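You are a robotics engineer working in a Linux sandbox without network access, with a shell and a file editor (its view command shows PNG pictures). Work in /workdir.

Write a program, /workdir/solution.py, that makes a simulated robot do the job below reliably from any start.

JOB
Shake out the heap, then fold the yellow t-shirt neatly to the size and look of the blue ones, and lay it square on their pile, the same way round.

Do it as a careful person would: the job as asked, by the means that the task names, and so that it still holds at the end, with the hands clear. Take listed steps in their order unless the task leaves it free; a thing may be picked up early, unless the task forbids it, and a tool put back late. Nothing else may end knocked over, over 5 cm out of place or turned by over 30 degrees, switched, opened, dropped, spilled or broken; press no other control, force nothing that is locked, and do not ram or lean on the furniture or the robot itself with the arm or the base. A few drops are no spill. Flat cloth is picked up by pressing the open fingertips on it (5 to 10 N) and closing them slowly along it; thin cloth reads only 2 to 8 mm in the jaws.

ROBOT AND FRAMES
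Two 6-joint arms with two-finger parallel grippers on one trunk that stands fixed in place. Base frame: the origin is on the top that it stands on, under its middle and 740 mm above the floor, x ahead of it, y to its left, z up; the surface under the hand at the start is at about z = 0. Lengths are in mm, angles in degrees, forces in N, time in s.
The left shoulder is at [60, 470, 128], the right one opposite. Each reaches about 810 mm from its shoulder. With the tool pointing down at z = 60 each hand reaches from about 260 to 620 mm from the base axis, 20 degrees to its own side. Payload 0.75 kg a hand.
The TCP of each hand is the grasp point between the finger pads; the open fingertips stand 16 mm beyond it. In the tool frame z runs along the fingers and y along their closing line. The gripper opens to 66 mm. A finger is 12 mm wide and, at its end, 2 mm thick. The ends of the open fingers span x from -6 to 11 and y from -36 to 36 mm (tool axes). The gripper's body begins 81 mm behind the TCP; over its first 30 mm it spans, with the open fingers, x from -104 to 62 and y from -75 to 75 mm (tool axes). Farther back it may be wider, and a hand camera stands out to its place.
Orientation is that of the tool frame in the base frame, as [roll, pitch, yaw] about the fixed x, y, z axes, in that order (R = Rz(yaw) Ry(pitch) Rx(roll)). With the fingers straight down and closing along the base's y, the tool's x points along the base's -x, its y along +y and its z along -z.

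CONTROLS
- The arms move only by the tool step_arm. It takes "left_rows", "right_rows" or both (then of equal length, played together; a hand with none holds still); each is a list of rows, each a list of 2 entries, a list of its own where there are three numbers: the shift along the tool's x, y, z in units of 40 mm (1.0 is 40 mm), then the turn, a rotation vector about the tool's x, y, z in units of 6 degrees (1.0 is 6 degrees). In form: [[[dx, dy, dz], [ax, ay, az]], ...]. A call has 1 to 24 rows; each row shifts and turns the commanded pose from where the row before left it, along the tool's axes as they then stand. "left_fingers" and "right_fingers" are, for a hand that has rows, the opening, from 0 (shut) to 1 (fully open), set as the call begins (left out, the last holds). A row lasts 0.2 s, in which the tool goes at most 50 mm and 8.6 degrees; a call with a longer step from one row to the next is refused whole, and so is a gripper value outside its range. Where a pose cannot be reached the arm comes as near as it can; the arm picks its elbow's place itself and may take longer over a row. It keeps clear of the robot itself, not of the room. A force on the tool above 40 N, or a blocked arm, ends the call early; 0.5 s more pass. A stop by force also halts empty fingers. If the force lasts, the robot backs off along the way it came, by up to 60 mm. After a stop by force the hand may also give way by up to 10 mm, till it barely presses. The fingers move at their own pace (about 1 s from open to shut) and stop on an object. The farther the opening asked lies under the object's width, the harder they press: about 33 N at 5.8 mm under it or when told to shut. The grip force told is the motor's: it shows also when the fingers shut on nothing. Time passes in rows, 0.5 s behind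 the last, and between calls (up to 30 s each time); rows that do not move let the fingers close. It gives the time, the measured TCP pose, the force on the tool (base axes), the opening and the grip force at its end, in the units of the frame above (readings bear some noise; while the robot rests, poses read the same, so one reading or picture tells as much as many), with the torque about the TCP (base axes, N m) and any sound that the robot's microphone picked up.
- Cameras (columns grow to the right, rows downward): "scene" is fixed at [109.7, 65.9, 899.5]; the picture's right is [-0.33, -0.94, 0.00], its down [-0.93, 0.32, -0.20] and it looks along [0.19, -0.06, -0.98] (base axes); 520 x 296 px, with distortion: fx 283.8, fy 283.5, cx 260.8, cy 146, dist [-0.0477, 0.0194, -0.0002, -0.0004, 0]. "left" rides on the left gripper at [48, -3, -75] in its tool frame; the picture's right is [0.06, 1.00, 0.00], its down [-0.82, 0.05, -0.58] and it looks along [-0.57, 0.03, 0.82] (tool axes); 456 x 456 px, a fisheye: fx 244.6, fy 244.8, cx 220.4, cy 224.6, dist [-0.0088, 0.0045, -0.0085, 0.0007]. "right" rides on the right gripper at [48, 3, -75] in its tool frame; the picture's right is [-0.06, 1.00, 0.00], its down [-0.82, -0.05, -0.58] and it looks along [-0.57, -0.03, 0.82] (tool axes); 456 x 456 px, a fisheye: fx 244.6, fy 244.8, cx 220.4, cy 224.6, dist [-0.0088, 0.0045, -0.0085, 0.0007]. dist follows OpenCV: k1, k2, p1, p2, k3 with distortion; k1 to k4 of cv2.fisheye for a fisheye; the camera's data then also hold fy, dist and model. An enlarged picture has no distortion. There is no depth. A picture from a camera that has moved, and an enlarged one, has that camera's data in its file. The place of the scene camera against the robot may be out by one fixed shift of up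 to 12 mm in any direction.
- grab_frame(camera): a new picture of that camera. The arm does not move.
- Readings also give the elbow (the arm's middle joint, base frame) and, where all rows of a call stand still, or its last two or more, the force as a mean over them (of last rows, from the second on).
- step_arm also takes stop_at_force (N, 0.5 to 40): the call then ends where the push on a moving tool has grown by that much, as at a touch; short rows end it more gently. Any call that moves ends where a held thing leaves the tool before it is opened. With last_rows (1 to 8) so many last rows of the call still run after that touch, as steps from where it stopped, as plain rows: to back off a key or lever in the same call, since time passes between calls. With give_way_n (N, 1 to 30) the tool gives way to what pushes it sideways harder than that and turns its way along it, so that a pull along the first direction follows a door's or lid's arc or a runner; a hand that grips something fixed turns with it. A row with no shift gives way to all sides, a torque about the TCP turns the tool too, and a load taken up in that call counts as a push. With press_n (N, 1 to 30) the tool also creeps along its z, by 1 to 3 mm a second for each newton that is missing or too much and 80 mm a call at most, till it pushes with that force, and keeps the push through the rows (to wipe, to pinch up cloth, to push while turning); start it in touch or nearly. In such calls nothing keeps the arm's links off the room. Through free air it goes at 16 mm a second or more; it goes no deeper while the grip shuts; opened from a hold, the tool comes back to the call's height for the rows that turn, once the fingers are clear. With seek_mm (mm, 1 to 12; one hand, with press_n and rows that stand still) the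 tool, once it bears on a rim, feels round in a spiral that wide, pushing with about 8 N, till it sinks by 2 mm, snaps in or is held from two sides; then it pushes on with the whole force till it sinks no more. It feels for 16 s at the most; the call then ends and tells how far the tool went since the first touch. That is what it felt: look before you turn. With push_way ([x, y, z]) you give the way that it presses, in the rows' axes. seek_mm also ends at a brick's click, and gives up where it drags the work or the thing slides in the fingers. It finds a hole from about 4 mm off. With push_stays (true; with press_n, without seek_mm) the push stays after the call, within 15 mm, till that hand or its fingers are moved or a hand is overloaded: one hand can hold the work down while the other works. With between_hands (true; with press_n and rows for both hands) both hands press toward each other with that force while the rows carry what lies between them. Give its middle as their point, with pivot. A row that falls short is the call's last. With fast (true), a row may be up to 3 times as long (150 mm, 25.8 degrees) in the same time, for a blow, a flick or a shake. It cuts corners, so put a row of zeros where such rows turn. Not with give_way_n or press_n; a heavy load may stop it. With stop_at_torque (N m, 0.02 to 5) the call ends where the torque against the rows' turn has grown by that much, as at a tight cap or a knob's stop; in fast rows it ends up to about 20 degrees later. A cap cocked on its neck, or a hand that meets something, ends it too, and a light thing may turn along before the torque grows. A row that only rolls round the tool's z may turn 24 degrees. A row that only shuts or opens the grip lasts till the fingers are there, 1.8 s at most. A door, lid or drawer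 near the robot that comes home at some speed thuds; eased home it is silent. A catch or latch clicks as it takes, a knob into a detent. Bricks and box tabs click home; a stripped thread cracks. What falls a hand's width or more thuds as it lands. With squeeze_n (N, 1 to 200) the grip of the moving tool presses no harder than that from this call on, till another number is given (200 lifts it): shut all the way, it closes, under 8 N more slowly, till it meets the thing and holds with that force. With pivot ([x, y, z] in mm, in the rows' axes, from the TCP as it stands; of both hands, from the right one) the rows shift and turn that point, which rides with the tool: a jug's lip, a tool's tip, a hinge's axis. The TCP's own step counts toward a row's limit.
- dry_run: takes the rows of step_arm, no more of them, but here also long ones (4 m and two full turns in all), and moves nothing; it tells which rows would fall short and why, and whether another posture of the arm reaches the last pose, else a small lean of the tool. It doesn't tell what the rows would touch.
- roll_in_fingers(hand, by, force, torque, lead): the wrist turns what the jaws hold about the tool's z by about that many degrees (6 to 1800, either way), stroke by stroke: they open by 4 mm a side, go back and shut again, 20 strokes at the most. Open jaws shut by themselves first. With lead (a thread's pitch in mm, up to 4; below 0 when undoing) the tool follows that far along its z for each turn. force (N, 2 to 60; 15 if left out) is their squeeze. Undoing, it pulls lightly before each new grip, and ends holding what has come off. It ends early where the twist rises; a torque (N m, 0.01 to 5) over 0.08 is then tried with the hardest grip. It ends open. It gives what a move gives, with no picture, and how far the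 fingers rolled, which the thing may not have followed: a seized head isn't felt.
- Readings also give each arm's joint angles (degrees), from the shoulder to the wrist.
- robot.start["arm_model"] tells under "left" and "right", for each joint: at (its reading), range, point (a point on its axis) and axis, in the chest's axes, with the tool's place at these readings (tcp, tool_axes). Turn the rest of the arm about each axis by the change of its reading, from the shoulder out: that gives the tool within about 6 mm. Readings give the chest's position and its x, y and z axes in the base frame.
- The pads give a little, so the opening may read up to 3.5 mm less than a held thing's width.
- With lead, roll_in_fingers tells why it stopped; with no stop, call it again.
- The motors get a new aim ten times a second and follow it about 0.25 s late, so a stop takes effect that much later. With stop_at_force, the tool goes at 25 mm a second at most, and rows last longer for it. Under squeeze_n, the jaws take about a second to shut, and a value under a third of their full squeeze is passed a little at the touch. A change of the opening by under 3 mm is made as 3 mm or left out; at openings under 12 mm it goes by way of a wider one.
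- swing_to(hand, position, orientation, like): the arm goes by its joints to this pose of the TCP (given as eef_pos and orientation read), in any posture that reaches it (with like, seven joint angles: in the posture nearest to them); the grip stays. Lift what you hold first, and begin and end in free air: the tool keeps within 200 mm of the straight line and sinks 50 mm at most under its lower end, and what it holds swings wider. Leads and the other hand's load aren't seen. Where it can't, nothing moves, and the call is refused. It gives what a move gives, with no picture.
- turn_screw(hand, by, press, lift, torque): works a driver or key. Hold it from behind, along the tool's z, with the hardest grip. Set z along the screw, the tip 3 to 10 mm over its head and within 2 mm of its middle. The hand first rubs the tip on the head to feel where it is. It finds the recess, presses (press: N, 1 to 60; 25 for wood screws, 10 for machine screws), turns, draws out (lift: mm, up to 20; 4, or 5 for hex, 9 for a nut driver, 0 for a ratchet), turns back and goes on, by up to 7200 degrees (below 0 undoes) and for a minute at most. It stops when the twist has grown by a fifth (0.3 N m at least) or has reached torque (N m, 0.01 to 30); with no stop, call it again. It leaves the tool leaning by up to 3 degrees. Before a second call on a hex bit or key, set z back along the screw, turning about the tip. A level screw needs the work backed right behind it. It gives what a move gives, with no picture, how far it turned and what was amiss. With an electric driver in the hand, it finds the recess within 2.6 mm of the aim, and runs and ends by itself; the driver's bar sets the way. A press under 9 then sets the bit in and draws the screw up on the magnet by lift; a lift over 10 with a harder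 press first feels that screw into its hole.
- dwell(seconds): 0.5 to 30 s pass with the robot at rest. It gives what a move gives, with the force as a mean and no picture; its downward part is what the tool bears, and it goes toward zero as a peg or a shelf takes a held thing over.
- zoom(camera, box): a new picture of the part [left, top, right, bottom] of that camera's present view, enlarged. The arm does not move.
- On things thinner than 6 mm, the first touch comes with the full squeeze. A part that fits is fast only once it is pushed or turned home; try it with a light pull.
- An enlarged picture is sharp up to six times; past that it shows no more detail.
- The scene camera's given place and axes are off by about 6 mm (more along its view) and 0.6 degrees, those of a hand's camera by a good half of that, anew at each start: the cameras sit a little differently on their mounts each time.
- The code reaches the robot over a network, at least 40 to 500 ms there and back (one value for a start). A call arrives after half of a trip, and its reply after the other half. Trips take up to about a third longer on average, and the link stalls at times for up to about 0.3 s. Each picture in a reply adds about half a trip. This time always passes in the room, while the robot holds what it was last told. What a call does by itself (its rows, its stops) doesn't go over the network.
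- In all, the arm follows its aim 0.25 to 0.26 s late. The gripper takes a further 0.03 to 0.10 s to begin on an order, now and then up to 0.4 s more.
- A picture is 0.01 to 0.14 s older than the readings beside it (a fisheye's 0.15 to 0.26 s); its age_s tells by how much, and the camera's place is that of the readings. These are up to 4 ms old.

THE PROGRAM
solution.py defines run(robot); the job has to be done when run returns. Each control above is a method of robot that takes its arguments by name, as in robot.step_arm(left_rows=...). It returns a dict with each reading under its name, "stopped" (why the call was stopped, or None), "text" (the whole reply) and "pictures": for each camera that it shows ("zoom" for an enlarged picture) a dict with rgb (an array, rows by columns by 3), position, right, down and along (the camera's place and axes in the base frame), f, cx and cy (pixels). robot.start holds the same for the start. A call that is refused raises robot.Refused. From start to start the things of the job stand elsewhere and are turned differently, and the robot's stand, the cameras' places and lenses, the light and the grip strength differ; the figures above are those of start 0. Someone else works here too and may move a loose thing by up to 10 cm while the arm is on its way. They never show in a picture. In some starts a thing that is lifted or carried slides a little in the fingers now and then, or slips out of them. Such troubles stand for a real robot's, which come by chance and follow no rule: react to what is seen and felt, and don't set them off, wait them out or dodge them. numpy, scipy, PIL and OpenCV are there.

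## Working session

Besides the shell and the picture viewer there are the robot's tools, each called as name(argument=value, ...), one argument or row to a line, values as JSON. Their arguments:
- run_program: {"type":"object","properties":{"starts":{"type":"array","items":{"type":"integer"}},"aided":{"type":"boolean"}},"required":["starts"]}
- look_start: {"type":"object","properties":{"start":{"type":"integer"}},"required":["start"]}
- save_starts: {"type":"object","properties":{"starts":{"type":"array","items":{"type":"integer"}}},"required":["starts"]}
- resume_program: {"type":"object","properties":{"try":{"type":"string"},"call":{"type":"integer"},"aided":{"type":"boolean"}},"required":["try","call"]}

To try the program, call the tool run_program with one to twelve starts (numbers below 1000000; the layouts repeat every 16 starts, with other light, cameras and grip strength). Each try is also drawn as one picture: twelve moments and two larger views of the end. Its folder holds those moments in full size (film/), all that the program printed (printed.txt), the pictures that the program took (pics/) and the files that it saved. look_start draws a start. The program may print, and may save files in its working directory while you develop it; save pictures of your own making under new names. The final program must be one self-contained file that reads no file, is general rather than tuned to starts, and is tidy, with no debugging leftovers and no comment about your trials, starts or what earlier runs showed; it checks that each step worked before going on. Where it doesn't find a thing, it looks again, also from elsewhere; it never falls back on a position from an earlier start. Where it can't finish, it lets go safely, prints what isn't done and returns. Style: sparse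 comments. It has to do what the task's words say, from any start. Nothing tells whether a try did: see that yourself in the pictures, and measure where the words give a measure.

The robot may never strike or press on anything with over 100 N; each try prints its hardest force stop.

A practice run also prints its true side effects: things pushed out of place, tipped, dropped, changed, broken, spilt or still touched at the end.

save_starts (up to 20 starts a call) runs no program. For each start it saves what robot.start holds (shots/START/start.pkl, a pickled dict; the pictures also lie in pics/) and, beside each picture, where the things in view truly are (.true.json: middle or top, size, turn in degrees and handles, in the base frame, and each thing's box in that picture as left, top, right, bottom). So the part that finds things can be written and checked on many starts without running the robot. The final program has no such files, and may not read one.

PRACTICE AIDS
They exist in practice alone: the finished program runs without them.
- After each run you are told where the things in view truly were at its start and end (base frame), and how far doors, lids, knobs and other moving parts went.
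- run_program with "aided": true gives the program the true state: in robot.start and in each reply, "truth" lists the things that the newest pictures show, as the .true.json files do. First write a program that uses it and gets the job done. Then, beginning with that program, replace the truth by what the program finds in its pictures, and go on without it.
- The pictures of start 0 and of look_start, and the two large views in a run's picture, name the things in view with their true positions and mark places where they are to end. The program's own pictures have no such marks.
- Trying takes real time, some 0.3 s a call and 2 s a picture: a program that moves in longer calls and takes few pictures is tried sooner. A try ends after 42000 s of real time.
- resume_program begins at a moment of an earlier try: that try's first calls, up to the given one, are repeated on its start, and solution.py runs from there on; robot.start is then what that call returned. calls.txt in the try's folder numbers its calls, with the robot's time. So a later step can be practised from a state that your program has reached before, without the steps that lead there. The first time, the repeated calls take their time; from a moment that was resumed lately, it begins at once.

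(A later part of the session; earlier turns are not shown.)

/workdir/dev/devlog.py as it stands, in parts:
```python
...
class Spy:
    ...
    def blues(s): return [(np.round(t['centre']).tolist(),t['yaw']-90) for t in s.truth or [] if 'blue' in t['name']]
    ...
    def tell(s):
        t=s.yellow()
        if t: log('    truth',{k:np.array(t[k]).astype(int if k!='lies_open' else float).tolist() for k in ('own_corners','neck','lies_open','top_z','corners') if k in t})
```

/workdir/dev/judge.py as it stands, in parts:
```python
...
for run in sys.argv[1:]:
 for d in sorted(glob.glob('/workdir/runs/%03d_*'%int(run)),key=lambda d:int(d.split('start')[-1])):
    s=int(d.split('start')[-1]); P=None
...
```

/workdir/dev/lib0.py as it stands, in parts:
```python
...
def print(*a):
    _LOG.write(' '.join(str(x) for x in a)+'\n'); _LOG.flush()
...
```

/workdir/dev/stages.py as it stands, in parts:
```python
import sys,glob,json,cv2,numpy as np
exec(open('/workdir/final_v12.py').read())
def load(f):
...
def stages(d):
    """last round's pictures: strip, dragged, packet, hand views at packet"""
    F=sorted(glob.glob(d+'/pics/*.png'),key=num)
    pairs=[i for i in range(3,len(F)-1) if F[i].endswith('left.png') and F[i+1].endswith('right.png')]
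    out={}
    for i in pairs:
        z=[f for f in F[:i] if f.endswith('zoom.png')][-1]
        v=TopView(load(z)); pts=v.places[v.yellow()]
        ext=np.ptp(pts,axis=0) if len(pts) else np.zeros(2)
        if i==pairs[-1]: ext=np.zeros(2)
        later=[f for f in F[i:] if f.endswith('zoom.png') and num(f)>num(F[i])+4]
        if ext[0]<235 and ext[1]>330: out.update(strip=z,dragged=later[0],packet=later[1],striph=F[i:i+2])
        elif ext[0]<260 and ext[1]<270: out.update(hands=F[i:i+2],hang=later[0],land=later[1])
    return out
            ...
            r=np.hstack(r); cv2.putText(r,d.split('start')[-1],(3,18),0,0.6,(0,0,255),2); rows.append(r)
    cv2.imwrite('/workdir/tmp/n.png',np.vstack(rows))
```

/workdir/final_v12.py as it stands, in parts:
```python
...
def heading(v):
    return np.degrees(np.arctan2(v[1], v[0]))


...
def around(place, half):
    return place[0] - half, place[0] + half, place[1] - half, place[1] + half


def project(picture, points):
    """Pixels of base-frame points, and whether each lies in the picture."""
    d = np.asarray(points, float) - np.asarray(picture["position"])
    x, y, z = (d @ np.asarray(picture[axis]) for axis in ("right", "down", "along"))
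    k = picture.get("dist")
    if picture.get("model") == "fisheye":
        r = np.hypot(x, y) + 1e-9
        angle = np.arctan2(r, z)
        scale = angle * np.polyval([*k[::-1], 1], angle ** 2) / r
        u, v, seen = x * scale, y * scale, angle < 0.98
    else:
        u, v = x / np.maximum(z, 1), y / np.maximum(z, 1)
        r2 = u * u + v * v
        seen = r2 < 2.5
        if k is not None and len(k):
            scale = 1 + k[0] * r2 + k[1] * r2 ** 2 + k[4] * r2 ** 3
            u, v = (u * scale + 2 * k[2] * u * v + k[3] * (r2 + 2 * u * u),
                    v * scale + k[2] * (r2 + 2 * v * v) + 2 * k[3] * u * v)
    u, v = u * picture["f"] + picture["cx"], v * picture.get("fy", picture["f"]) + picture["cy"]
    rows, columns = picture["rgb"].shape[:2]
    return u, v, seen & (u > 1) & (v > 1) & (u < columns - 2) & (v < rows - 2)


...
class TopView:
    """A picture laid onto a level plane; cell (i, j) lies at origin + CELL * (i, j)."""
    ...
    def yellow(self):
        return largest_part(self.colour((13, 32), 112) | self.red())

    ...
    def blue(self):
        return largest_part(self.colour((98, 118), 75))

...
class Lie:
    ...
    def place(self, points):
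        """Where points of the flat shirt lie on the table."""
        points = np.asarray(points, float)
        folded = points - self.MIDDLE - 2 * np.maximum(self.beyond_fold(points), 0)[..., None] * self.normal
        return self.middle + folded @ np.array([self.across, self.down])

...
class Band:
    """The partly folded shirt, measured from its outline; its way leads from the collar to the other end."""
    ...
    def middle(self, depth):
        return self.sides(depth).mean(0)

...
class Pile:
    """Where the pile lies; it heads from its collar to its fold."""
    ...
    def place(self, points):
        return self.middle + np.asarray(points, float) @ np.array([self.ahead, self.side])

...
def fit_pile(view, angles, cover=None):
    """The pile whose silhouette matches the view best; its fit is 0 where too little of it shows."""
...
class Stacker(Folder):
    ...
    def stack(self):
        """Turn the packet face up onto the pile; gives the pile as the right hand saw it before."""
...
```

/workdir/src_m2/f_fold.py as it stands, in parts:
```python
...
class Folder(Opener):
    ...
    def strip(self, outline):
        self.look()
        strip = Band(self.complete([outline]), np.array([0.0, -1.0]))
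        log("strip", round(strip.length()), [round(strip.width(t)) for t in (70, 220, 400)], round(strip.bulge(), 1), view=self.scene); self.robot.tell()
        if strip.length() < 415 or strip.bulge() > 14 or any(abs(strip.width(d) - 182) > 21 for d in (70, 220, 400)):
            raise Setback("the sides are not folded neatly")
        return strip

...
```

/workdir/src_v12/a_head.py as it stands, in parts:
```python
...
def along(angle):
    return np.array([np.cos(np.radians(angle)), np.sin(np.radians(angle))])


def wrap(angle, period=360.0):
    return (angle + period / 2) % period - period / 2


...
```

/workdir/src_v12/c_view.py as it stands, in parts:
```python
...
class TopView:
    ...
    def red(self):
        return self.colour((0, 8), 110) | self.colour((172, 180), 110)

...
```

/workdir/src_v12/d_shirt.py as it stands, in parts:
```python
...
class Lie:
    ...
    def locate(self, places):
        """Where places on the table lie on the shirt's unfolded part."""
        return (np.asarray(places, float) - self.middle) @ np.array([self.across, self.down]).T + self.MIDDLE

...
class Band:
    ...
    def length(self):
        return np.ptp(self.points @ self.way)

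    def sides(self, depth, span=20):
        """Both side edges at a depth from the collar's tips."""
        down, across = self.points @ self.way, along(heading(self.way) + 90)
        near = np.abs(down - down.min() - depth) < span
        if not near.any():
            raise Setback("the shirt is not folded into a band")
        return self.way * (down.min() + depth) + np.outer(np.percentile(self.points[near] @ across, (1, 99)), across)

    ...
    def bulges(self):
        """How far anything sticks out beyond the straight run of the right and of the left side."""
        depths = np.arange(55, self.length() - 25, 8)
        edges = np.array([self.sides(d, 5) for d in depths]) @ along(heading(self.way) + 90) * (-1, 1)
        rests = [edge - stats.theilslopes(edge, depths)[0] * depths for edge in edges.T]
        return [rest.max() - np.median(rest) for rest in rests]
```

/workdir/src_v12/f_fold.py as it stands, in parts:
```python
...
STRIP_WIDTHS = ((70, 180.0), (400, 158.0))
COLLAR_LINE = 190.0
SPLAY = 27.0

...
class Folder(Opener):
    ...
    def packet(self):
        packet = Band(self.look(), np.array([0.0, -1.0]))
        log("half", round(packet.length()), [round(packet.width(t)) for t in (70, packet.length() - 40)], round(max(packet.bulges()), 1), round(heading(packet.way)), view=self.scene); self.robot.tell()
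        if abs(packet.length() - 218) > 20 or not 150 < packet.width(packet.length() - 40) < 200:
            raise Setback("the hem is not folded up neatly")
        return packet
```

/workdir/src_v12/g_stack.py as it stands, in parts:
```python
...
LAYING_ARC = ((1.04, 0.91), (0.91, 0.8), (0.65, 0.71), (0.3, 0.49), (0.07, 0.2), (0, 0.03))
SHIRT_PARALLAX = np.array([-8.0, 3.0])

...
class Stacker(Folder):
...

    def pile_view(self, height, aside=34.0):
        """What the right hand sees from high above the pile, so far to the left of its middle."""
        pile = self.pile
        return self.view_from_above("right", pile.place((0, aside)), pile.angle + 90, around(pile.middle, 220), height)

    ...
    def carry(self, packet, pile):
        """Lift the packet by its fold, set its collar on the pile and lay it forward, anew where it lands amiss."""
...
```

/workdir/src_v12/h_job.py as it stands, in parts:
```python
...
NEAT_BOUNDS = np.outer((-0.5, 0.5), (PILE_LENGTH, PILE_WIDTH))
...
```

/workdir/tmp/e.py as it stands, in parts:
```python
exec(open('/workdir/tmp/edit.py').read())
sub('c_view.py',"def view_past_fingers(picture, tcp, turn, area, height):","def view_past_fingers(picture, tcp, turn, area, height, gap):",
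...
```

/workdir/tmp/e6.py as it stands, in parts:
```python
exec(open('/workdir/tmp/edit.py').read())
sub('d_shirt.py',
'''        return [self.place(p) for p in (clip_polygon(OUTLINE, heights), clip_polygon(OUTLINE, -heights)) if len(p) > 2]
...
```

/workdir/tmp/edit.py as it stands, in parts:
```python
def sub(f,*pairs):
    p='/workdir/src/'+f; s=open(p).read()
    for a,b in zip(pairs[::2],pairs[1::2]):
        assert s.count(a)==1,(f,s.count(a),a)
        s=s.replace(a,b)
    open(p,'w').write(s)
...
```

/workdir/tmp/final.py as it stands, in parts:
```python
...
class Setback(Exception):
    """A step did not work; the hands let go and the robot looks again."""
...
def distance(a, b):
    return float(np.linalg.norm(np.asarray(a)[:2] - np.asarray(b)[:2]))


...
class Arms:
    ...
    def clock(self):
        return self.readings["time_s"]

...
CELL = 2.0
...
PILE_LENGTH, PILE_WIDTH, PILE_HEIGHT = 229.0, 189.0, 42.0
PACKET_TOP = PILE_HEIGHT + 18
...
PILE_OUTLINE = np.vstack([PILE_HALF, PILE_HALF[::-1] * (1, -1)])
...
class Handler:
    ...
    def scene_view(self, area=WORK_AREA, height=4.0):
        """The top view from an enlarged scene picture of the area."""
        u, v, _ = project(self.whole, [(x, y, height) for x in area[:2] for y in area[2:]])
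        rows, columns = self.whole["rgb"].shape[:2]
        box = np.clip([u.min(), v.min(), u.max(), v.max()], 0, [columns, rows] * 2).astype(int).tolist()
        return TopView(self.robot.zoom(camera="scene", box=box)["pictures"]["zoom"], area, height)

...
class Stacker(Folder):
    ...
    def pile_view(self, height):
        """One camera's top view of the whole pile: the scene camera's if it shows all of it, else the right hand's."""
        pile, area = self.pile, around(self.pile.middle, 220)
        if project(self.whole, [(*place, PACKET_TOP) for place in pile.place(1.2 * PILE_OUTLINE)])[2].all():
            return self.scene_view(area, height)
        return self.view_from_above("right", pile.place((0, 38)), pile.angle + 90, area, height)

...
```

```bash
cd /workdir && cat > dev/rounds.py <<'EOF'
import sys,glob,json,cv2,pickle,numpy as np
exec(open('/workdir/final_v12.py').read())
def load(f):
    p=json.load(open(f[:-3]+'json')); p['rgb']=cv2.imread(f)[...,::-1].copy(); return p
def num(f): return int(f.split('/')[-1].split('_')[0])
def rounds(d):
    F=sorted(glob.glob(d+'/pics/*.png'),key=num); R=[]; cur=None
    for i,b in enumerate(F):
        if not b.endswith('right.png'): continue
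        q=json.load(open(b[:-3]+'json')); pos=q['position']
        if pos[2]<400 or abs(heading(q['along'])-90)>45: continue
        p=load(b); v=TopView(p,around(pos,260),34.)
        Z=[f for f in F[i:] if f.endswith('zoom.png')]
        if v.blue().sum()*4>25000:
            P=fit_pile(v,[heading(q['along'])-90]); cur=dict(name=d.split('/')[-1],pile=(*P.middle,P.angle),bare=b,packet=Z[0],views=[])
        elif cur is not None:
            cur['views'].append(b)
            if len(cur['views'])==2: cur['scene']=Z[0]; R.append(cur); cur=None
    for k,r in enumerate(R): r['last']=k==len(R)-1
    return R
def rect(p,P,z,S=0.8,ext=(135,125),flip=1):
    g=np.stack(np.meshgrid(np.arange(ext[0],-ext[0],-S),flip*np.arange(ext[1],-ext[1],-S),indexing='ij'),-1); G=P.place(g)
    u,t,_=project(p,np.dstack([G,np.full(G.shape[:2],z)])); return cv2.remap(p['rgb'],u.astype('f4'),t.astype('f4'),cv2.INTER_CUBIC)[...,::-1].copy()
def get(*runs):
    R=[]
    for run in runs:
        for d in sorted(glob.glob('/workdir/runs/%03d_*'%int(run)),key=lambda d:int(d.split('start')[-1])):
            c='/workdir/tmp/rounds_'+d.split('/')[-1]+'.pkl'
            try: r=pickle.load(open(c,'rb'))
            except FileNotFoundError: r=rounds(d); pickle.dump(r,open(c,'wb'))
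            R+=r
    return R
def sheet(ims,c,f='/workdir/tmp/n.png'):
    while len(ims)%c: ims.append(ims[0]*0)
    cv2.imwrite(f,np.vstack([np.hstack(ims[i:i+c]) for i in range(0,len(ims),c)]))
def label(im,r): cv2.putText(im,r['name'].split('start')[-1]+('' if r['last'] else ' redone'),(3,16),0,0.55,(0,0,255),2); return im
EOF
cat > tmp/pk.py <<'EOF'
exec(open('/workdir/dev/rounds.py').read())
ims=[]
for r in get(53,58):
    if not r['last']: continue
    p=load(r['packet']); v=TopView(p,height=10.); b=Band(v.places[v.yellow()],np.array([0,-1.])); c=b.middle(110)
    im=rect(p,Pile(*c,heading(b.way)),10.,0.8,(122,112),-1)
    g=cv2.GaussianBlur(im,(0,0),6); im=cv2.addWeighted(im,1.8,g,-0.8,0)
    ims.append(label(im,r))
sheet(ims,7)
EOF
python3 tmp/pk.py && echo ok
```

```text
ok
```

View /workdir/tmp/n.png

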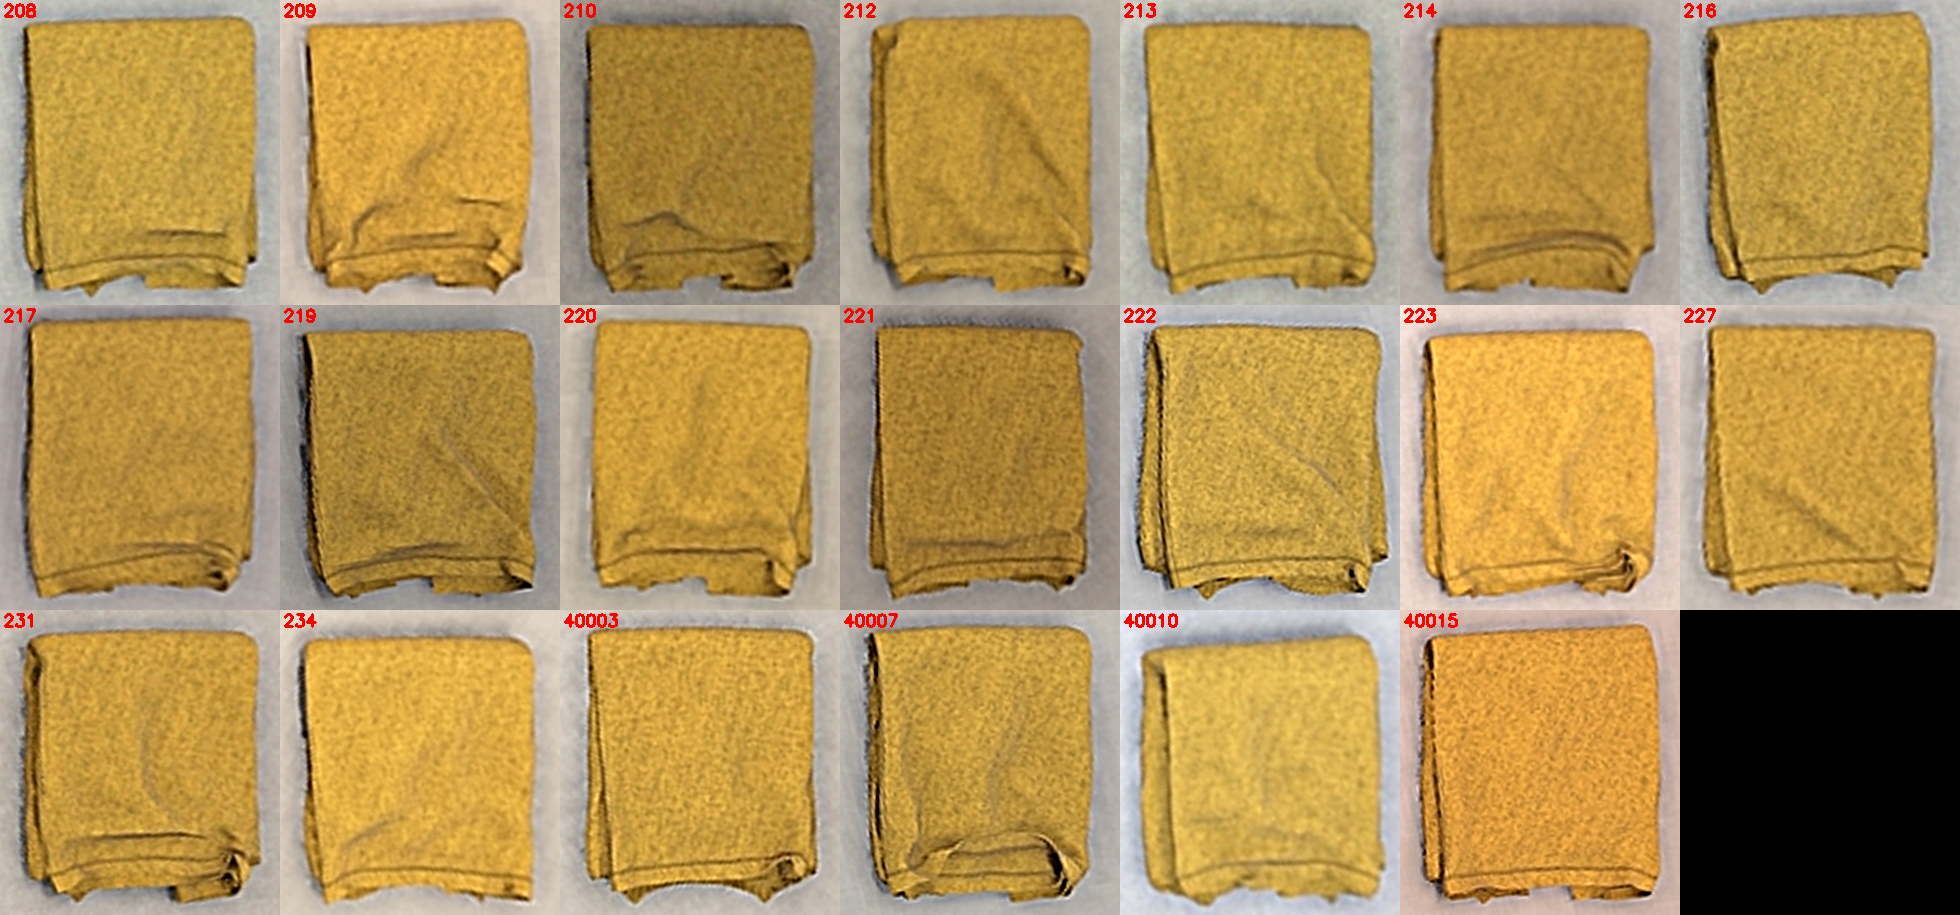

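```bash
cd /workdir && cat > tmp/wd.py <<'EOF'
exec(open('/workdir/dev/rounds.py').read())
eye={208:9,209:0,210:3,212:0,213:21,214:0,216:0,217:0,219:11,220:5,221:7,222:12,223:18,227:17,231:0,234:14,40003:30,40007:0,40010:0,40015:5}
A=[]
for r in get(52,53,58):
    P=Pile(*r['pile']); out=[]; s=int(r['name'].split('start')[-1])
    for f,side in zip(r['views'],(1,0)):
        v=TopView(load(f),around(P.middle,220),52.); y=v.yellow(); pts=v.places[y]; red=P.locate(v.places[v.red()&y])
        w,V=np.linalg.eigh(np.cov(red.T)); ax=wrap(heading(V[:,1]),180)
        b=Band(pts,P.ahead); own=wrap(heading(b.way)-P.angle); row=[ax,own]
        for a in (0,own,ax+17):
            b.way=along(P.angle+a); D=np.arange(30,b.length()-20,6); e=(np.array([b.sides(d,4) for d in D])@along(P.angle+a+90)*(-1,1))[:,side]
            row+=[e.max()-np.median(e)]
        row+=[e.max()-np.median(e[-6:]),np.ptp(P.locate(pts)[:,1])]
        out.append(row)
    A.append([s,r['last'],eye.get(s,-1) if r['last'] else -1,*out[1],*out[0]])
np.set_printoptions(suppress=True,linewidth=200); print('start last eye | right: ax own m_pile m_own m_print flare W | left: same'); print(np.array(A).round().astype(int)); print(np.mean(A,0).round(1))
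EOF
python3 tmp/wd.py
```

```text
start last eye | right: ax own m_pile m_own m_print flare W | left: same
[[  195     1    -1   -33    -2     3     5    21    49   191   -33    -2     7     5    16     6   196]
 [  199     1    -1   -29     0     3     2    16    42   188   -28     0     5     5    13     2   186]
 [  208     1     9   -30     0     9     9    20    46   194   -30    -1     7     6    14     2   192]
 [  209     1     0   -31    -1     4     5    15    39   196   -31    -1    10     8    16     2   193]
 [  210     1     3   -27     2    10     9    17    40   199   -27     2     5     6    11     3   194]
 [  212     1     0   -32    -1     4     5    20    46   177   -32    -1     7     6    12     4   179]
 [  213     1    21   -38     2    15    12    32    71   205   -34     2     5     6    18    12   203]
 [  214     0    -1   -39     4     9     5    31    67   201   -36     3     1     5    18    15   202]
 [  214     1     0   -36    -5     5     2    21    40   179   -34    -4     8     3    19     3   180]
 [  216     1     0   -31    -7     2     3    14    32   206   -34    -6    12     6     5     1   204]
 [  217     1     0   -28     4     5     3    15    45   183   -25     4     2     4     9     1   184]
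 [  219     1    11   -30     0     9     9    24    46   193   -32     0     6     6    18     5   192]
 [  220     1     5   -28    -1     7     8    16    36   194   -26    -1     8     7     7     2   194]
 [  221     1     7   -29     0     7     7    16    38   187   -31    -1     5     4    13     1   185]
 [  222     1    12   -33     0    10     9    28    56   207   -32     0     4     4     9     3   208]
 [  223     1    18   -27     0     9     9    20    44   217   -26    -1    10    10     8     1   211]
 [  227     1    17   -36     2    11     9    29    66   210   -33    -1     6     6    12     7   207]
 [  231     1     0   -29     1    11    11    21    48   205   -31     0     7     7    13     2   203]
 [  234     1    14   -32     3    10     7    20    54   211   -30     2     4     7    10     9   209]
 [40003     1    30   -33     5    14    10    21    57   204   -31     2     7     9    13     5   202]
 [40007     1     0   -31     0     5     6    22    48   193   -31     0    15    15    14     2   193]
 [40010     0    -1   -33    -2     5     6    21    49   215   -31    -3    10     9    10     2   215]
 [40010     1     0   -27    -5     3    10    15    24   194   -28    -5     4     3     4     1   195]
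 [40015     0    -1   -31    -3     2     4    17    38   195   -32    -3     6     3    15     3   193]
 [40015     1     5   -27    -1     8     9    14    34   197   -27    -2     8     7     5     1   196]]
[9766.6    0.9    5.9  -31.2   -0.2    7.1    6.9   20.2   46.2  197.7  -30.6   -0.7    6.8    6.2   12.1    3.9  196.7]
```

```bash
cd /workdir && python3 dev/zooms.py 58 40007 0 330 0.55 && cat src/h_job.py && grep -n "target\|top =" src/f_fold.py && sed -n '/def stack/,$p' src/g_stack.py
```

```text
# ---------------------------------------------------------------- the job

ROUNDS = 10
ROUND_TIME = 600.0
NEAT_BOUNDS = np.outer((-0.5, 0.5), (PILE_LENGTH, PILE_WIDTH))


def flaws(points, printed, pile):
    """How the shirt on the pile departs from a neat one, each as a share of what is allowed."""
    shirt, local = Band(points, pile.ahead), pile.locate(points)
    low, high = local.min(0), local.max(0)
    errors = np.array([low, high]) - NEAT_BOUNDS
    offsets = np.arange(-50, 51, 2) + (low[1] + high[1]) / 2
    back = np.array([[local[np.abs(local[:, 1] - offset - side) < 4, 0].min(initial=0) for offset in offsets]
                     for side in (-50, -16, 16, 50)])
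    neckline = back[1] + back[2] - back[0] - back[3]
    return {"its edges are off the pile's": np.abs(errors).max() / 21,
            "its size is off": np.abs(errors[1] - errors[0]).max() / 22,
            "it is not square": (1 - len(points) * CELL ** 2 / np.prod(high - low)) / 0.22,
            "it lies askew": abs(wrap(heading(shirt.way) - pile.angle)) / 7,
            "something sticks out": max(shirt.bulges()) / 11,
            "its collar is off the middle": abs(offsets[neckline.argmax()] - offsets.mean()) / 21,
            "its front does not show": distance(printed.mean(0), pile.place((12, 0))) / 28 if len(printed) > 40 else 9}


class Job(Stacker):
    def inspect(self, pile):
        """The worst flaw of the shirt on the pile, or None where it lies neatly."""
        view = self.pile_view(PILE_HEIGHT + 10)
        points = view.places[view.yellow()]
        if len(points) * CELL ** 2 < 15000:
            raise Setback("it has not landed on the pile")
        self.cover = cv2.convexHull(pile.locate(points).astype("f4"))[:, 0]
        found = flaws(points, view.places[view.red() & view.yellow()], pile)
        slanted = (self.pile_view(PACKET_TOP, -50), self.scene_view(around(pile.middle, 220), PACKET_TOP))
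        hanging = [Band(side.places[side.yellow()], pile.ahead).bulges()[index] for index, side in enumerate(slanted)
                   if side.yellow().sum() > len(points) / 2]
        found["something hangs down"] = max(hanging, default=0) / 12
        log("side", view=slanted[0])
        log("laid", np.round(list(found.values()), 2), self.robot.blues(), view=view, marks=[pile.place(PILE_OUTLINE)]); self.robot.tell()
        return max(found, key=found.get) if max(found.values()) > 0.9 + self.arms.clock() / 5000 else None

    def room_fault(self, pile):
        return np.hypot(crowding(pile), place_fault(pile, self.home) / 5 if self.home else 0)

    def clear_pile(self):
        """Draw the shirt away where it lies on the pile or in the way of pushing it."""
        self.cover = None
        for _ in range(3):
            points = self.look(PACKET_TOP)[::7]
            gaps = np.array([self.pile.gap(point) for point in points])
            if gaps.min() > (90 if self.room_fault(self.pile) > 1 else -20):
                return
            if gaps.min() < -50:
                self.trail(self.inside(self.pile.place((-110, 110)), 30 + 14 * self.misses), PILE_HEIGHT, 20)
            else:
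                self.look()
                self.trail(self.protrusion())
            self.let_go()

    def attempt(self):
        if self.pile:
            self.persist(self.clear_pile)
        self.shift_pile(self.room_fault)
        outline = self.persist(self.fold_far_side)
        self.persist(lambda: self.fold_hem(outline))
        return self.inspect(self.persist(self.stack))

    def do(self):
        """Gives what is left undone, or None."""
        for _ in range(ROUNDS):
            try:
                self.arms.park()
                flaw = self.attempt()
                undone = flaw and f"the shirt lies on the pile, but {flaw}"
            except Setback as trouble:
                undone = f"the shirt is not folded and stacked: {trouble}"
                self.let_go()
            if not undone or self.arms.clock() > TIME_LIMIT - ROUND_TIME:
                break
            print("Starting over, as", undone); log("SETBACK", undone[26:])
        try:
            self.return_pile()
        except Setback as trouble:
            print("Not done: the pile is not back in its place:", trouble)
            self.let_go()
        return undone


def run(robot):
    undone = Job(robot).do()
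    if undone:
        print("Not done:", undone)
89:        top = start + down * (max(strip.middle(16)[1] - COLLAR_LINE, 20) - 62) + (12, 0)
97:        target = down * (collar + 31) + out * (strip.middle(70) @ out + np.clip(drift, -20, 20))
98:        down = unit(top - target)
99:        log("dragged", target.round(), round(drift), round(heading(down)), view=self.scene, marks=[target]); self.robot.tell(); snap(self, HANDS, "drag")
100:        self.move_edge(half, [(*top + (target - top) * k, z, heading(-down))
    def stack(self):
        """Turn the packet face up onto the pile; gives the pile as the right hand saw it before."""
        packet = self.packet()
        corners = packet.sides(packet.length() - 20) + 20 * packet.way
        pile = self.shift_pile(lambda p: reach_fault(p, corners))
        view = self.pile_view(34.0)
        bare = fit_pile(view, [pile.angle])
        log("bare", bare.middle.round(), round(bare.angle), round(bare.fit, 3), view=view, marks=[bare.place(PILE_OUTLINE)])
        self.carry(self.packet(), pile)
        return bare if bare.fit > 0.62 else pile

    def carry(self, packet, pile):
        """Lift the packet by its fold, set its collar on the pile and lay it forward, anew where it lands amiss."""
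        arms, down, length = self.arms, packet.way, packet.length()
        self.pinch_end(packet, 8, 4.0)
        left, right = arms.pair_up()
        held, half = (left + right) / 2, distance(left, right) / 2 + STRETCH
        hang, end = length - 22, np.array([length / 2 - 17, 0])
        high = PILE_HEIGHT + hang + 26
        lift = [(*held - down * k, z, heading(-down)) for k, z in ((5, 60), (25, 0.7 * hang), (55, high))]

        def station(back, z):
            return (*pile.place(end - (hang * back, 0)), z, pile.angle)

        for allowed in (13, 16, np.inf):
            self.move_edge(half, lift, pace=36)
            self.move_edge(half, np.linspace(lift[-1], station(1.06, high), 6)[1:], pace=36, rest=3)
            self.check_pile(pile); self.robot.tell()
            self.move_edge(half, [station(back, PILE_HEIGHT + 8 + hang * up) for back, up in LAYING_ARC], pace=26)
            error = self.landing_error(pile)
            if np.abs(error).max() < allowed:
                break
            lift = [station(back, high - hang * below) for back, below in ((0.2, 0.65), (0.6, 0.2), (1.06, 0))]
            end -= 0.75 * np.clip(error, -30, 30)
        snap(self, HANDS, "end")
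        self.release(dict.fromkeys(HANDS, 26 * pile.ahead), 0.45)
        arms.move({h: [arms.tip(h, True) + (-40, 90 * sign, 60)] for h, sign in SIDES.items()})
        arms.park()

    def landing_error(self, pile):
        """How far the held shirt lies from the pile's edges, judged by its collar half, which the hands do not hide."""
        view = self.scene_view(around(pile.middle, 220), PACKET_TOP)
        known = view.seen & (pile.locate(view.places)[..., 0] < 15)
        cloth = view.yellow() & known

        def score(shift):
            outline = pile.place(PILE_OUTLINE + SHIRT_PARALLAX + shift)
            return overlap(paint([outline], known.shape, view.origin, CELL) & known, cloth)

        log("held", 0.9, np.r_[climb(score, (0, 0), (8, 8), 80)[1].round(), 0], view=view, marks=[pile.place(PILE_OUTLINE)]); self.robot.tell()
        return climb(score, (0, 0), (8, 8), 80)[1]
```

View /workdir/tmp/n.png

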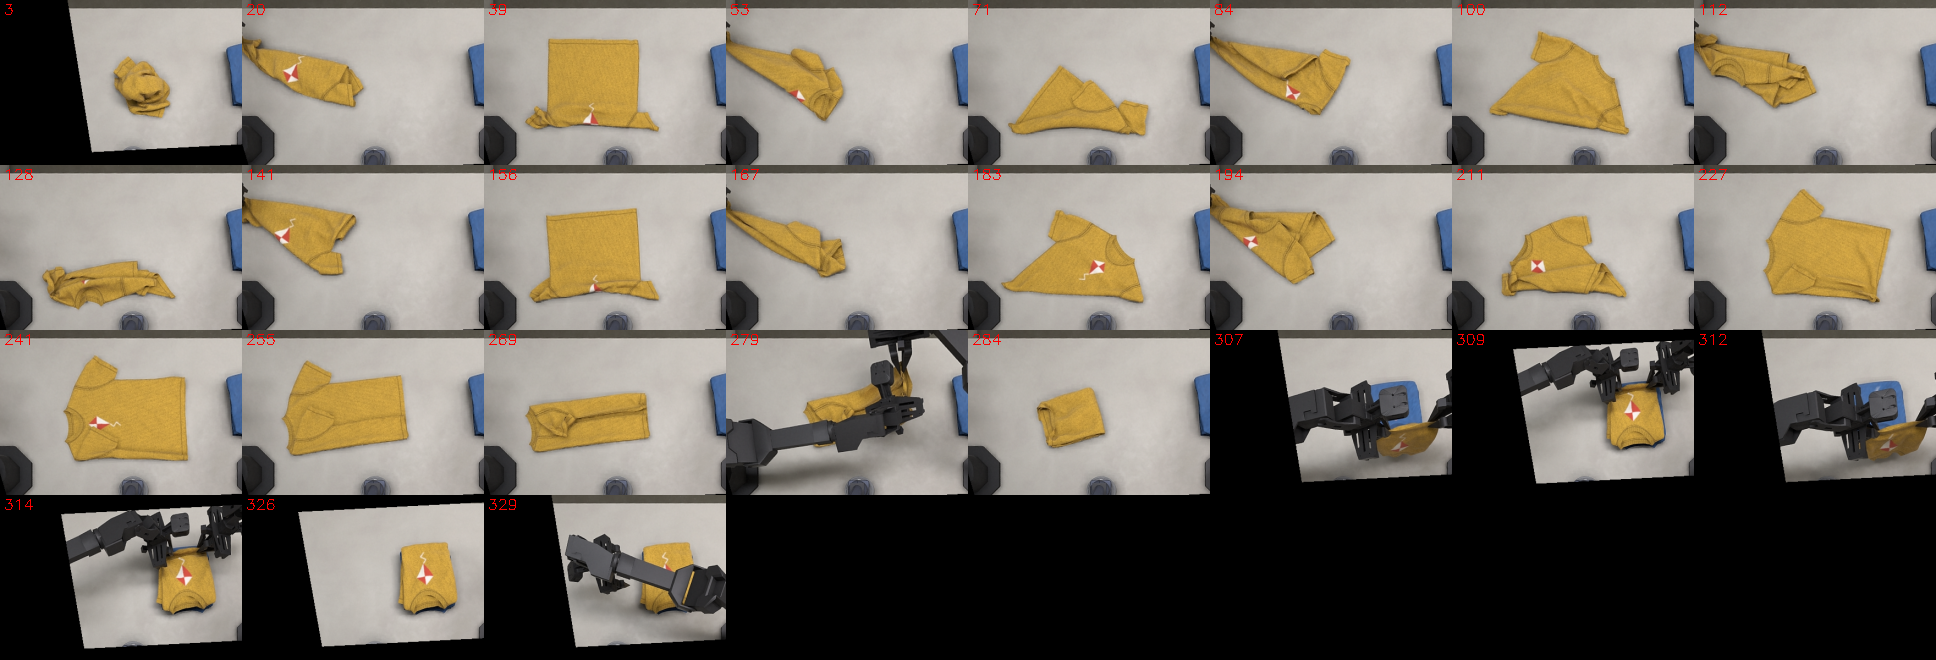

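```bash
cd /workdir && cat > tmp/e13.py <<'EOF'
exec(open('/workdir/tmp/edit.py').read())
sub('f_fold.py','''out * (strip.middle(70) @ out + np.clip(drift, -20, 20))''','''out * (strip.middle(70) @ out + np.clip(drift, -20, 20) - HEM_INSET)''')
sub('f_fold.py','''COLLAR_LINE = 190.0
''','''# The side that is folded last opens more while the packet hangs, so the hem is laid short of that side.
HEM_INSET = 4.5
COLLAR_LINE = 190.0
''')
sub('g_stack.py','aside=34.0','aside=22.0')
sub('g_stack.py','''        self.carry(self.packet(), pile)
        return bare''','''        offset = self.arms.offset["right"].copy()
        self.carry(self.packet(), pile)
        self.arms.offset["right"] = offset
        return bare''')
sub('g_stack.py','np.array([length / 2 - 17, 0])','np.array([length / 2 - 17, -3])')
sub('g_stack.py','SHIRT_PARALLAX = np.array([-8.0, 3.0])','SHIRT_PARALLAX = np.array([-8.0, 1.0])')
sub('h_job.py','''def flaws(points, printed, pile):''','''def overhang(local):
    """How far the right and the left side of the shirt reach out beyond their usual edge."""
    depths = np.arange(local[:, 0].min() + 30, local[:, 0].max() - 20, 6)
    rows = [local[np.abs(local[:, 0] - depth) < 4, 1] for depth in depths]
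    edges = np.array([np.percentile(row, (1, 99)) for row in rows]) * (-1, 1)
    return edges.max(0) - np.median(edges, axis=0)


def flaws(points, printed, pile):''')
sub('h_job.py','''max(shirt.bulges()) / 11,''','''max(*shirt.bulges(), *overhang(local) - 1) / 11,''')
sub('h_job.py','''        found["something hangs down"] = max(hanging, default=0) / 12
''','''        found["something hangs down"] = max(hanging, default=0) / 12
''')
EOF
python3 tmp/e13.py && sed -n '/def inspect/,/def room_fault/p' src/h_job.py
```

```text
    def inspect(self, pile):
        """The worst flaw of the shirt on the pile, or None where it lies neatly."""
        view = self.pile_view(PILE_HEIGHT + 10)
        points = view.places[view.yellow()]
        if len(points) * CELL ** 2 < 15000:
            raise Setback("it has not landed on the pile")
        self.cover = cv2.convexHull(pile.locate(points).astype("f4"))[:, 0]
        found = flaws(points, view.places[view.red() & view.yellow()], pile)
        slanted = (self.pile_view(PACKET_TOP, -50), self.scene_view(around(pile.middle, 220), PACKET_TOP))
        hanging = [Band(side.places[side.yellow()], pile.ahead).bulges()[index] for index, side in enumerate(slanted)
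                   if side.yellow().sum() > len(points) / 2]
        found["something hangs down"] = max(hanging, default=0) / 12
        log("side", view=slanted[0])
        log("laid", np.round(list(found.values()), 2), self.robot.blues(), view=view, marks=[pile.place(PILE_OUTLINE)]); self.robot.tell()
        return max(found, key=found.get) if max(found.values()) > 0.9 + self.arms.clock() / 5000 else None

    def room_fault(self, pile):
```

```bash
cd /workdir && python3 - <<'EOF'
exec(open('/workdir/tmp/edit.py').read())
s=open('src/h_job.py').read()
a=s.index('def overhang(local)'); b=s.index('    def room_fault')
new='''def shape_flaws(points, pile):
    """How the shirt's outline departs from a neat one: each flaw's share of what is allowed, and its name."""
    local = pile.locate(points)
    size = np.ptp(local, axis=0)
    depths = local[:, 0].min() + size[0] * np.linspace(0.13, 0.9, 30)
    edges = np.array([np.percentile(local[np.abs(local[:, 0] - depth) < 4, 1], (1, 99)) for depth in depths]) * (-1, 1)
    return [(np.abs(size - (PILE_LENGTH, PILE_WIDTH)).max() / 22, "its size is off"),
            ((1 - len(points) * CELL ** 2 / size.prod()) / 0.22, "it is not square"),
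            (np.max(edges - np.median(edges, axis=0)) / 13, "a side flares out"),
            (max(Band(points, pile.ahead).bulges()) / 11, "something sticks out")]


def lay_flaws(points, printed, pile):
    """Likewise for the way that it lies on the pile."""
    local = pile.locate(points)
    bounds = np.array([local.min(0), local.max(0)])
    offsets = np.arange(-50, 51, 2) + bounds[:, 1].mean()
    back = np.array([[local[np.abs(local[:, 1] - offset - side) < 4, 0].min(initial=0) for offset in offsets]
                     for side in (-50, -16, 16, 50)])
    neckline = back[1] + back[2] - back[0] - back[3]
    print_error = distance(printed.mean(0), pile.place((12, 0))) if len(printed) > 40 else np.inf
    return [(np.abs(bounds - NEAT_BOUNDS).max() / 21, "its edges are off the pile's"),
            (abs(wrap(heading(Band(points, pile.ahead).way) - pile.angle)) / 7, "it lies askew"),
            (abs(offsets[neckline.argmax()] - offsets.mean()) / 21, "its collar is off the middle"),
            (print_error / 28, "its front does not show")]


class Job(Stacker):
    def inspect(self, pile):
        """The worst flaw of the shirt on the pile, or None where it lies neatly."""
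        view = self.pile_view(PILE_HEIGHT + 10)
        sides = self.pile_view(PILE_HEIGHT + 10, -50), self.scene_view(around(pile.middle, 220), PACKET_TOP)
        points, from_right, from_left = (v.places[v.yellow()] for v in (view, *sides))
        if len(points) * CELL ** 2 < 15000:
            raise Setback("it has not landed on the pile")
        self.cover = cv2.convexHull(pile.locate(points).astype("f4"))[:, 0]
        flaws = shape_flaws(points, pile) + lay_flaws(points, view.places[view.red() & view.yellow()], pile)
        if len(from_right) > len(points) / 2:
            flaws += shape_flaws(from_right, pile)
        if len(from_left) > len(points) / 2:
            flaws.append((Band(from_left, pile.ahead).bulges()[1] / 12, "something hangs down"))
        share, flaw = max(flaws)
        log("laid", np.round([f[0] for f in flaws], 2), self.robot.blues(), view=view, marks=[pile.place(PILE_OUTLINE)]); self.robot.tell()
        return flaw if share > min(0.9 + self.arms.clock() / 5000, 1.13) else None

'''
open('src/h_job.py','w').write(s[:a]+new+s[b:])
sub('d_shirt.py','np.arange(55, self.length() - 25, 8)','np.arange(55, max(self.length() - 25, 70), 8)')
EOF
python3 dev/final.py final_v13.py && sed -i 's/final_v12/final_v13/' dev/rounds.py && cat > dev/verdict.py <<'EOF'
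exec(open('/workdir/dev/rounds.py').read())
ims=[]
print('start      L   W  W2 | back front right left | size sq flare bulge | edges askew collar print | size2 sq2 flare2 bulge2 | printxy')
for r in get(*sys.argv[1:]):
    P=Pile(*r['pile']); V=[TopView(load(f),around(P.middle,220),52.) for f in r['views']]; a,b=(v.places[v.yellow()] for v in V); red=V[0].places[V[0].red()&V[0].yellow()]
    F=shape_flaws(a,P)+lay_flaws(a,red,P)+shape_flaws(b,P); loc=P.locate(a); e=np.array([loc.min(0),loc.max(0)])-NEAT_BOUNDS
    f=lambda x:' '.join('%3d'%round(k) for k in x); S=[100*k[0] for k in F]
    print('%6s%s'%(r['name'].split('start')[-1],' ' if r['last'] else '*'),f([*np.ptp(loc,axis=0),np.ptp(P.locate(b)[:,1])]),'|',f(e.T.ravel()),'|',f(S[:4]),'|',f(S[4:8]),'|',f(S[8:]),'|',f(P.locate(red.mean(0))),max(F)[1] if max(F)[0]>.945 else '')
    if r['last']: ims+=[label(rect(load(k),P,52.,0.8,(132,122)),r) for k in r['views']]
for im in ims: cv2.rectangle(im,(int((122-94.5)/.8),int((132-114.5)/.8)),(int((122+94.5)/.8),int((132+114.5)/.8)),(0,0,255),1)
sheet(ims,6)
EOF
python3 dev/verdict.py 53 58
```

```text
1330 lines; 0 long
start      L   W  W2 | back front right left | size sq flare bulge | edges askew collar print | size2 sq2 flare2 bulge2 | printxy
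   208  230 192 194 |   2   3   4   7 |  15  55  61  22 |  35  10  29  39 |  22  57  69  34 |   4   8 
   209  234 193 196 |  -4   1   6  10 |  21  63  75  28 |  49  21  29  50 |  32  56  53  23 |   0   8 
   210  224 194 199 |  -2  -6  -5   0 |  24  55  62  11 |  30  23   0  49 |  44  56  79  52 |   1   8 
   212  226 179 177 |   2  -1   8  -2 |  46  61  56  39 |  40  14  10  40 |  54  60  42  23 |   3   7 
   213  226 203 205 |  -2  -5  -5   9 |  65  64 105  59 |  43  26  38  76 |  74  66 112  61 |  -1  16 a side flares out
   214* 228 202 201 |   2   2   0  13 |  57  57  76  59 |  60  48  76 106 |  56  57  70  23 |   8  30 its front does not show
   214  226 180 179 |   4   1  13   4 |  42  59  57  11 |  61  57  38  54 |  46  60  53  24 |  13  15 
   216  238 204 206 |   3  11   3  17 |  67  65  82  18 |  82  88  10  32 |  76  64  74  13 |  11   9 
   217  232 184 183 |   6   9  -4  -9 |  22  52  33  14 |  45  51  29  30 |  25  54  34  19 |   8   7 
   219  230 192 193 |  -4  -3   1   4 |  15  56  67  32 |  20   3  57  79 |  17  53  69  24 |   0  19 
   220  235 194 194 |  -6   0   2   7 |  28  64  59  28 |  35  10  10  45 |  25  65  58  13 |   4  10 
   221  227 185 187 |  -2  -4   5   1 |  17  54  57  19 |  23  14   0  32 |  10  57  57  20 |   3   2 
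   222  230 208 207 |   3   5   2  21 |  88  61  85  36 | 100   1  19  52 |  81  60  76  37 |   9  14 its edges are off the pile's
   223  227 211 217 |  -6  -8  -5  17 | 102  62  77  46 |  83   8  10  85 | 127  65  81  36 |  -4  18 its size is off
   227  229 207 210 |  -7  -7  -5  14 |  84  52  46  18 |  65  12  38  72 |  97  63  77  38 |  -5  11 its size is off
   231  230 203 205 |  -2   0  -1  13 |  63  65  70  26 |  62   4  29  72 |  72  62  93  51 |  -4  12 
   234  226 209 211 |  -8 -11 -15   5 |  89  57  59  18 |  70  30  10  68 | 101  61  72  14 |  -6   6 its size is off
 40003  231 202 204 |  -9  -6  -6   7 |  60  55  55  27 |  42  26  76  91 |  69  65 107  22 |  -9  14 a side flares out
 40007  222 193 193 |   2  -4   5   9 |  30  73 114  27 |  44   3  29  50 |  30  68 113  39 |   1   9 a side flares out
 40010* 231 215 215 |   1   3  -4  22 | 117  58  84  19 | 104  47  48  57 | 120  59  85  36 |   0  10 its size is off
 40010  232 195 194 |   1   4   6  12 |  29  53  32  16 |  59  64  10  91 |  25  54  36  23 |  -1  22 
 40015* 227 193 195 |  -4  -6  12  16 |  16  51  43  28 |  76  47  10  61 |  25  53  35  25 |   6  16 
 40015  225 196 197 |  -1  -5   3  10 |  31  52  57  11 |  47  27  38  57 |  39  52  59  20 |   0  10 
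```

```bash
cd /workdir && cp final_v13.py solution.py && cp -r src src_v13 && diff final_v12.py solution.py | grep -c '^[<>]'; python3 -m pyflakes solution.py 2>&1 | head -3; cat > tmp/ti.py <<'EOF'
exec(open('/workdir/dev/rounds.py').read())
class A:
    def clock(s): return 230.
class T(Job):
    def __init__(s,r): s.q=list(r['views']); s.r=r; s.arms=A(); s.pile=Pile(*r['pile'])
    def pile_view(s,h,aside=0): return TopView(load(s.q.pop(0)),around(s.pile.middle,220),h)
    def scene_view(s,area,h): return TopView(load(s.r['scene']),area,h)
for r in get(58): t=T(r); print(r['name'],t.inspect(t.pile))
EOF
python3 tmp/ti.py
```

```text
65
python3.13: No module named pyflakes
058_start223 its size is off
058_start227 its size is off
058_start231 None
058_start234 its size is off
058_start40003 a side flares out
058_start40007 a side flares out
058_start40010 its size is off
058_start40010 None
058_start40015 None
058_start40015 None
```

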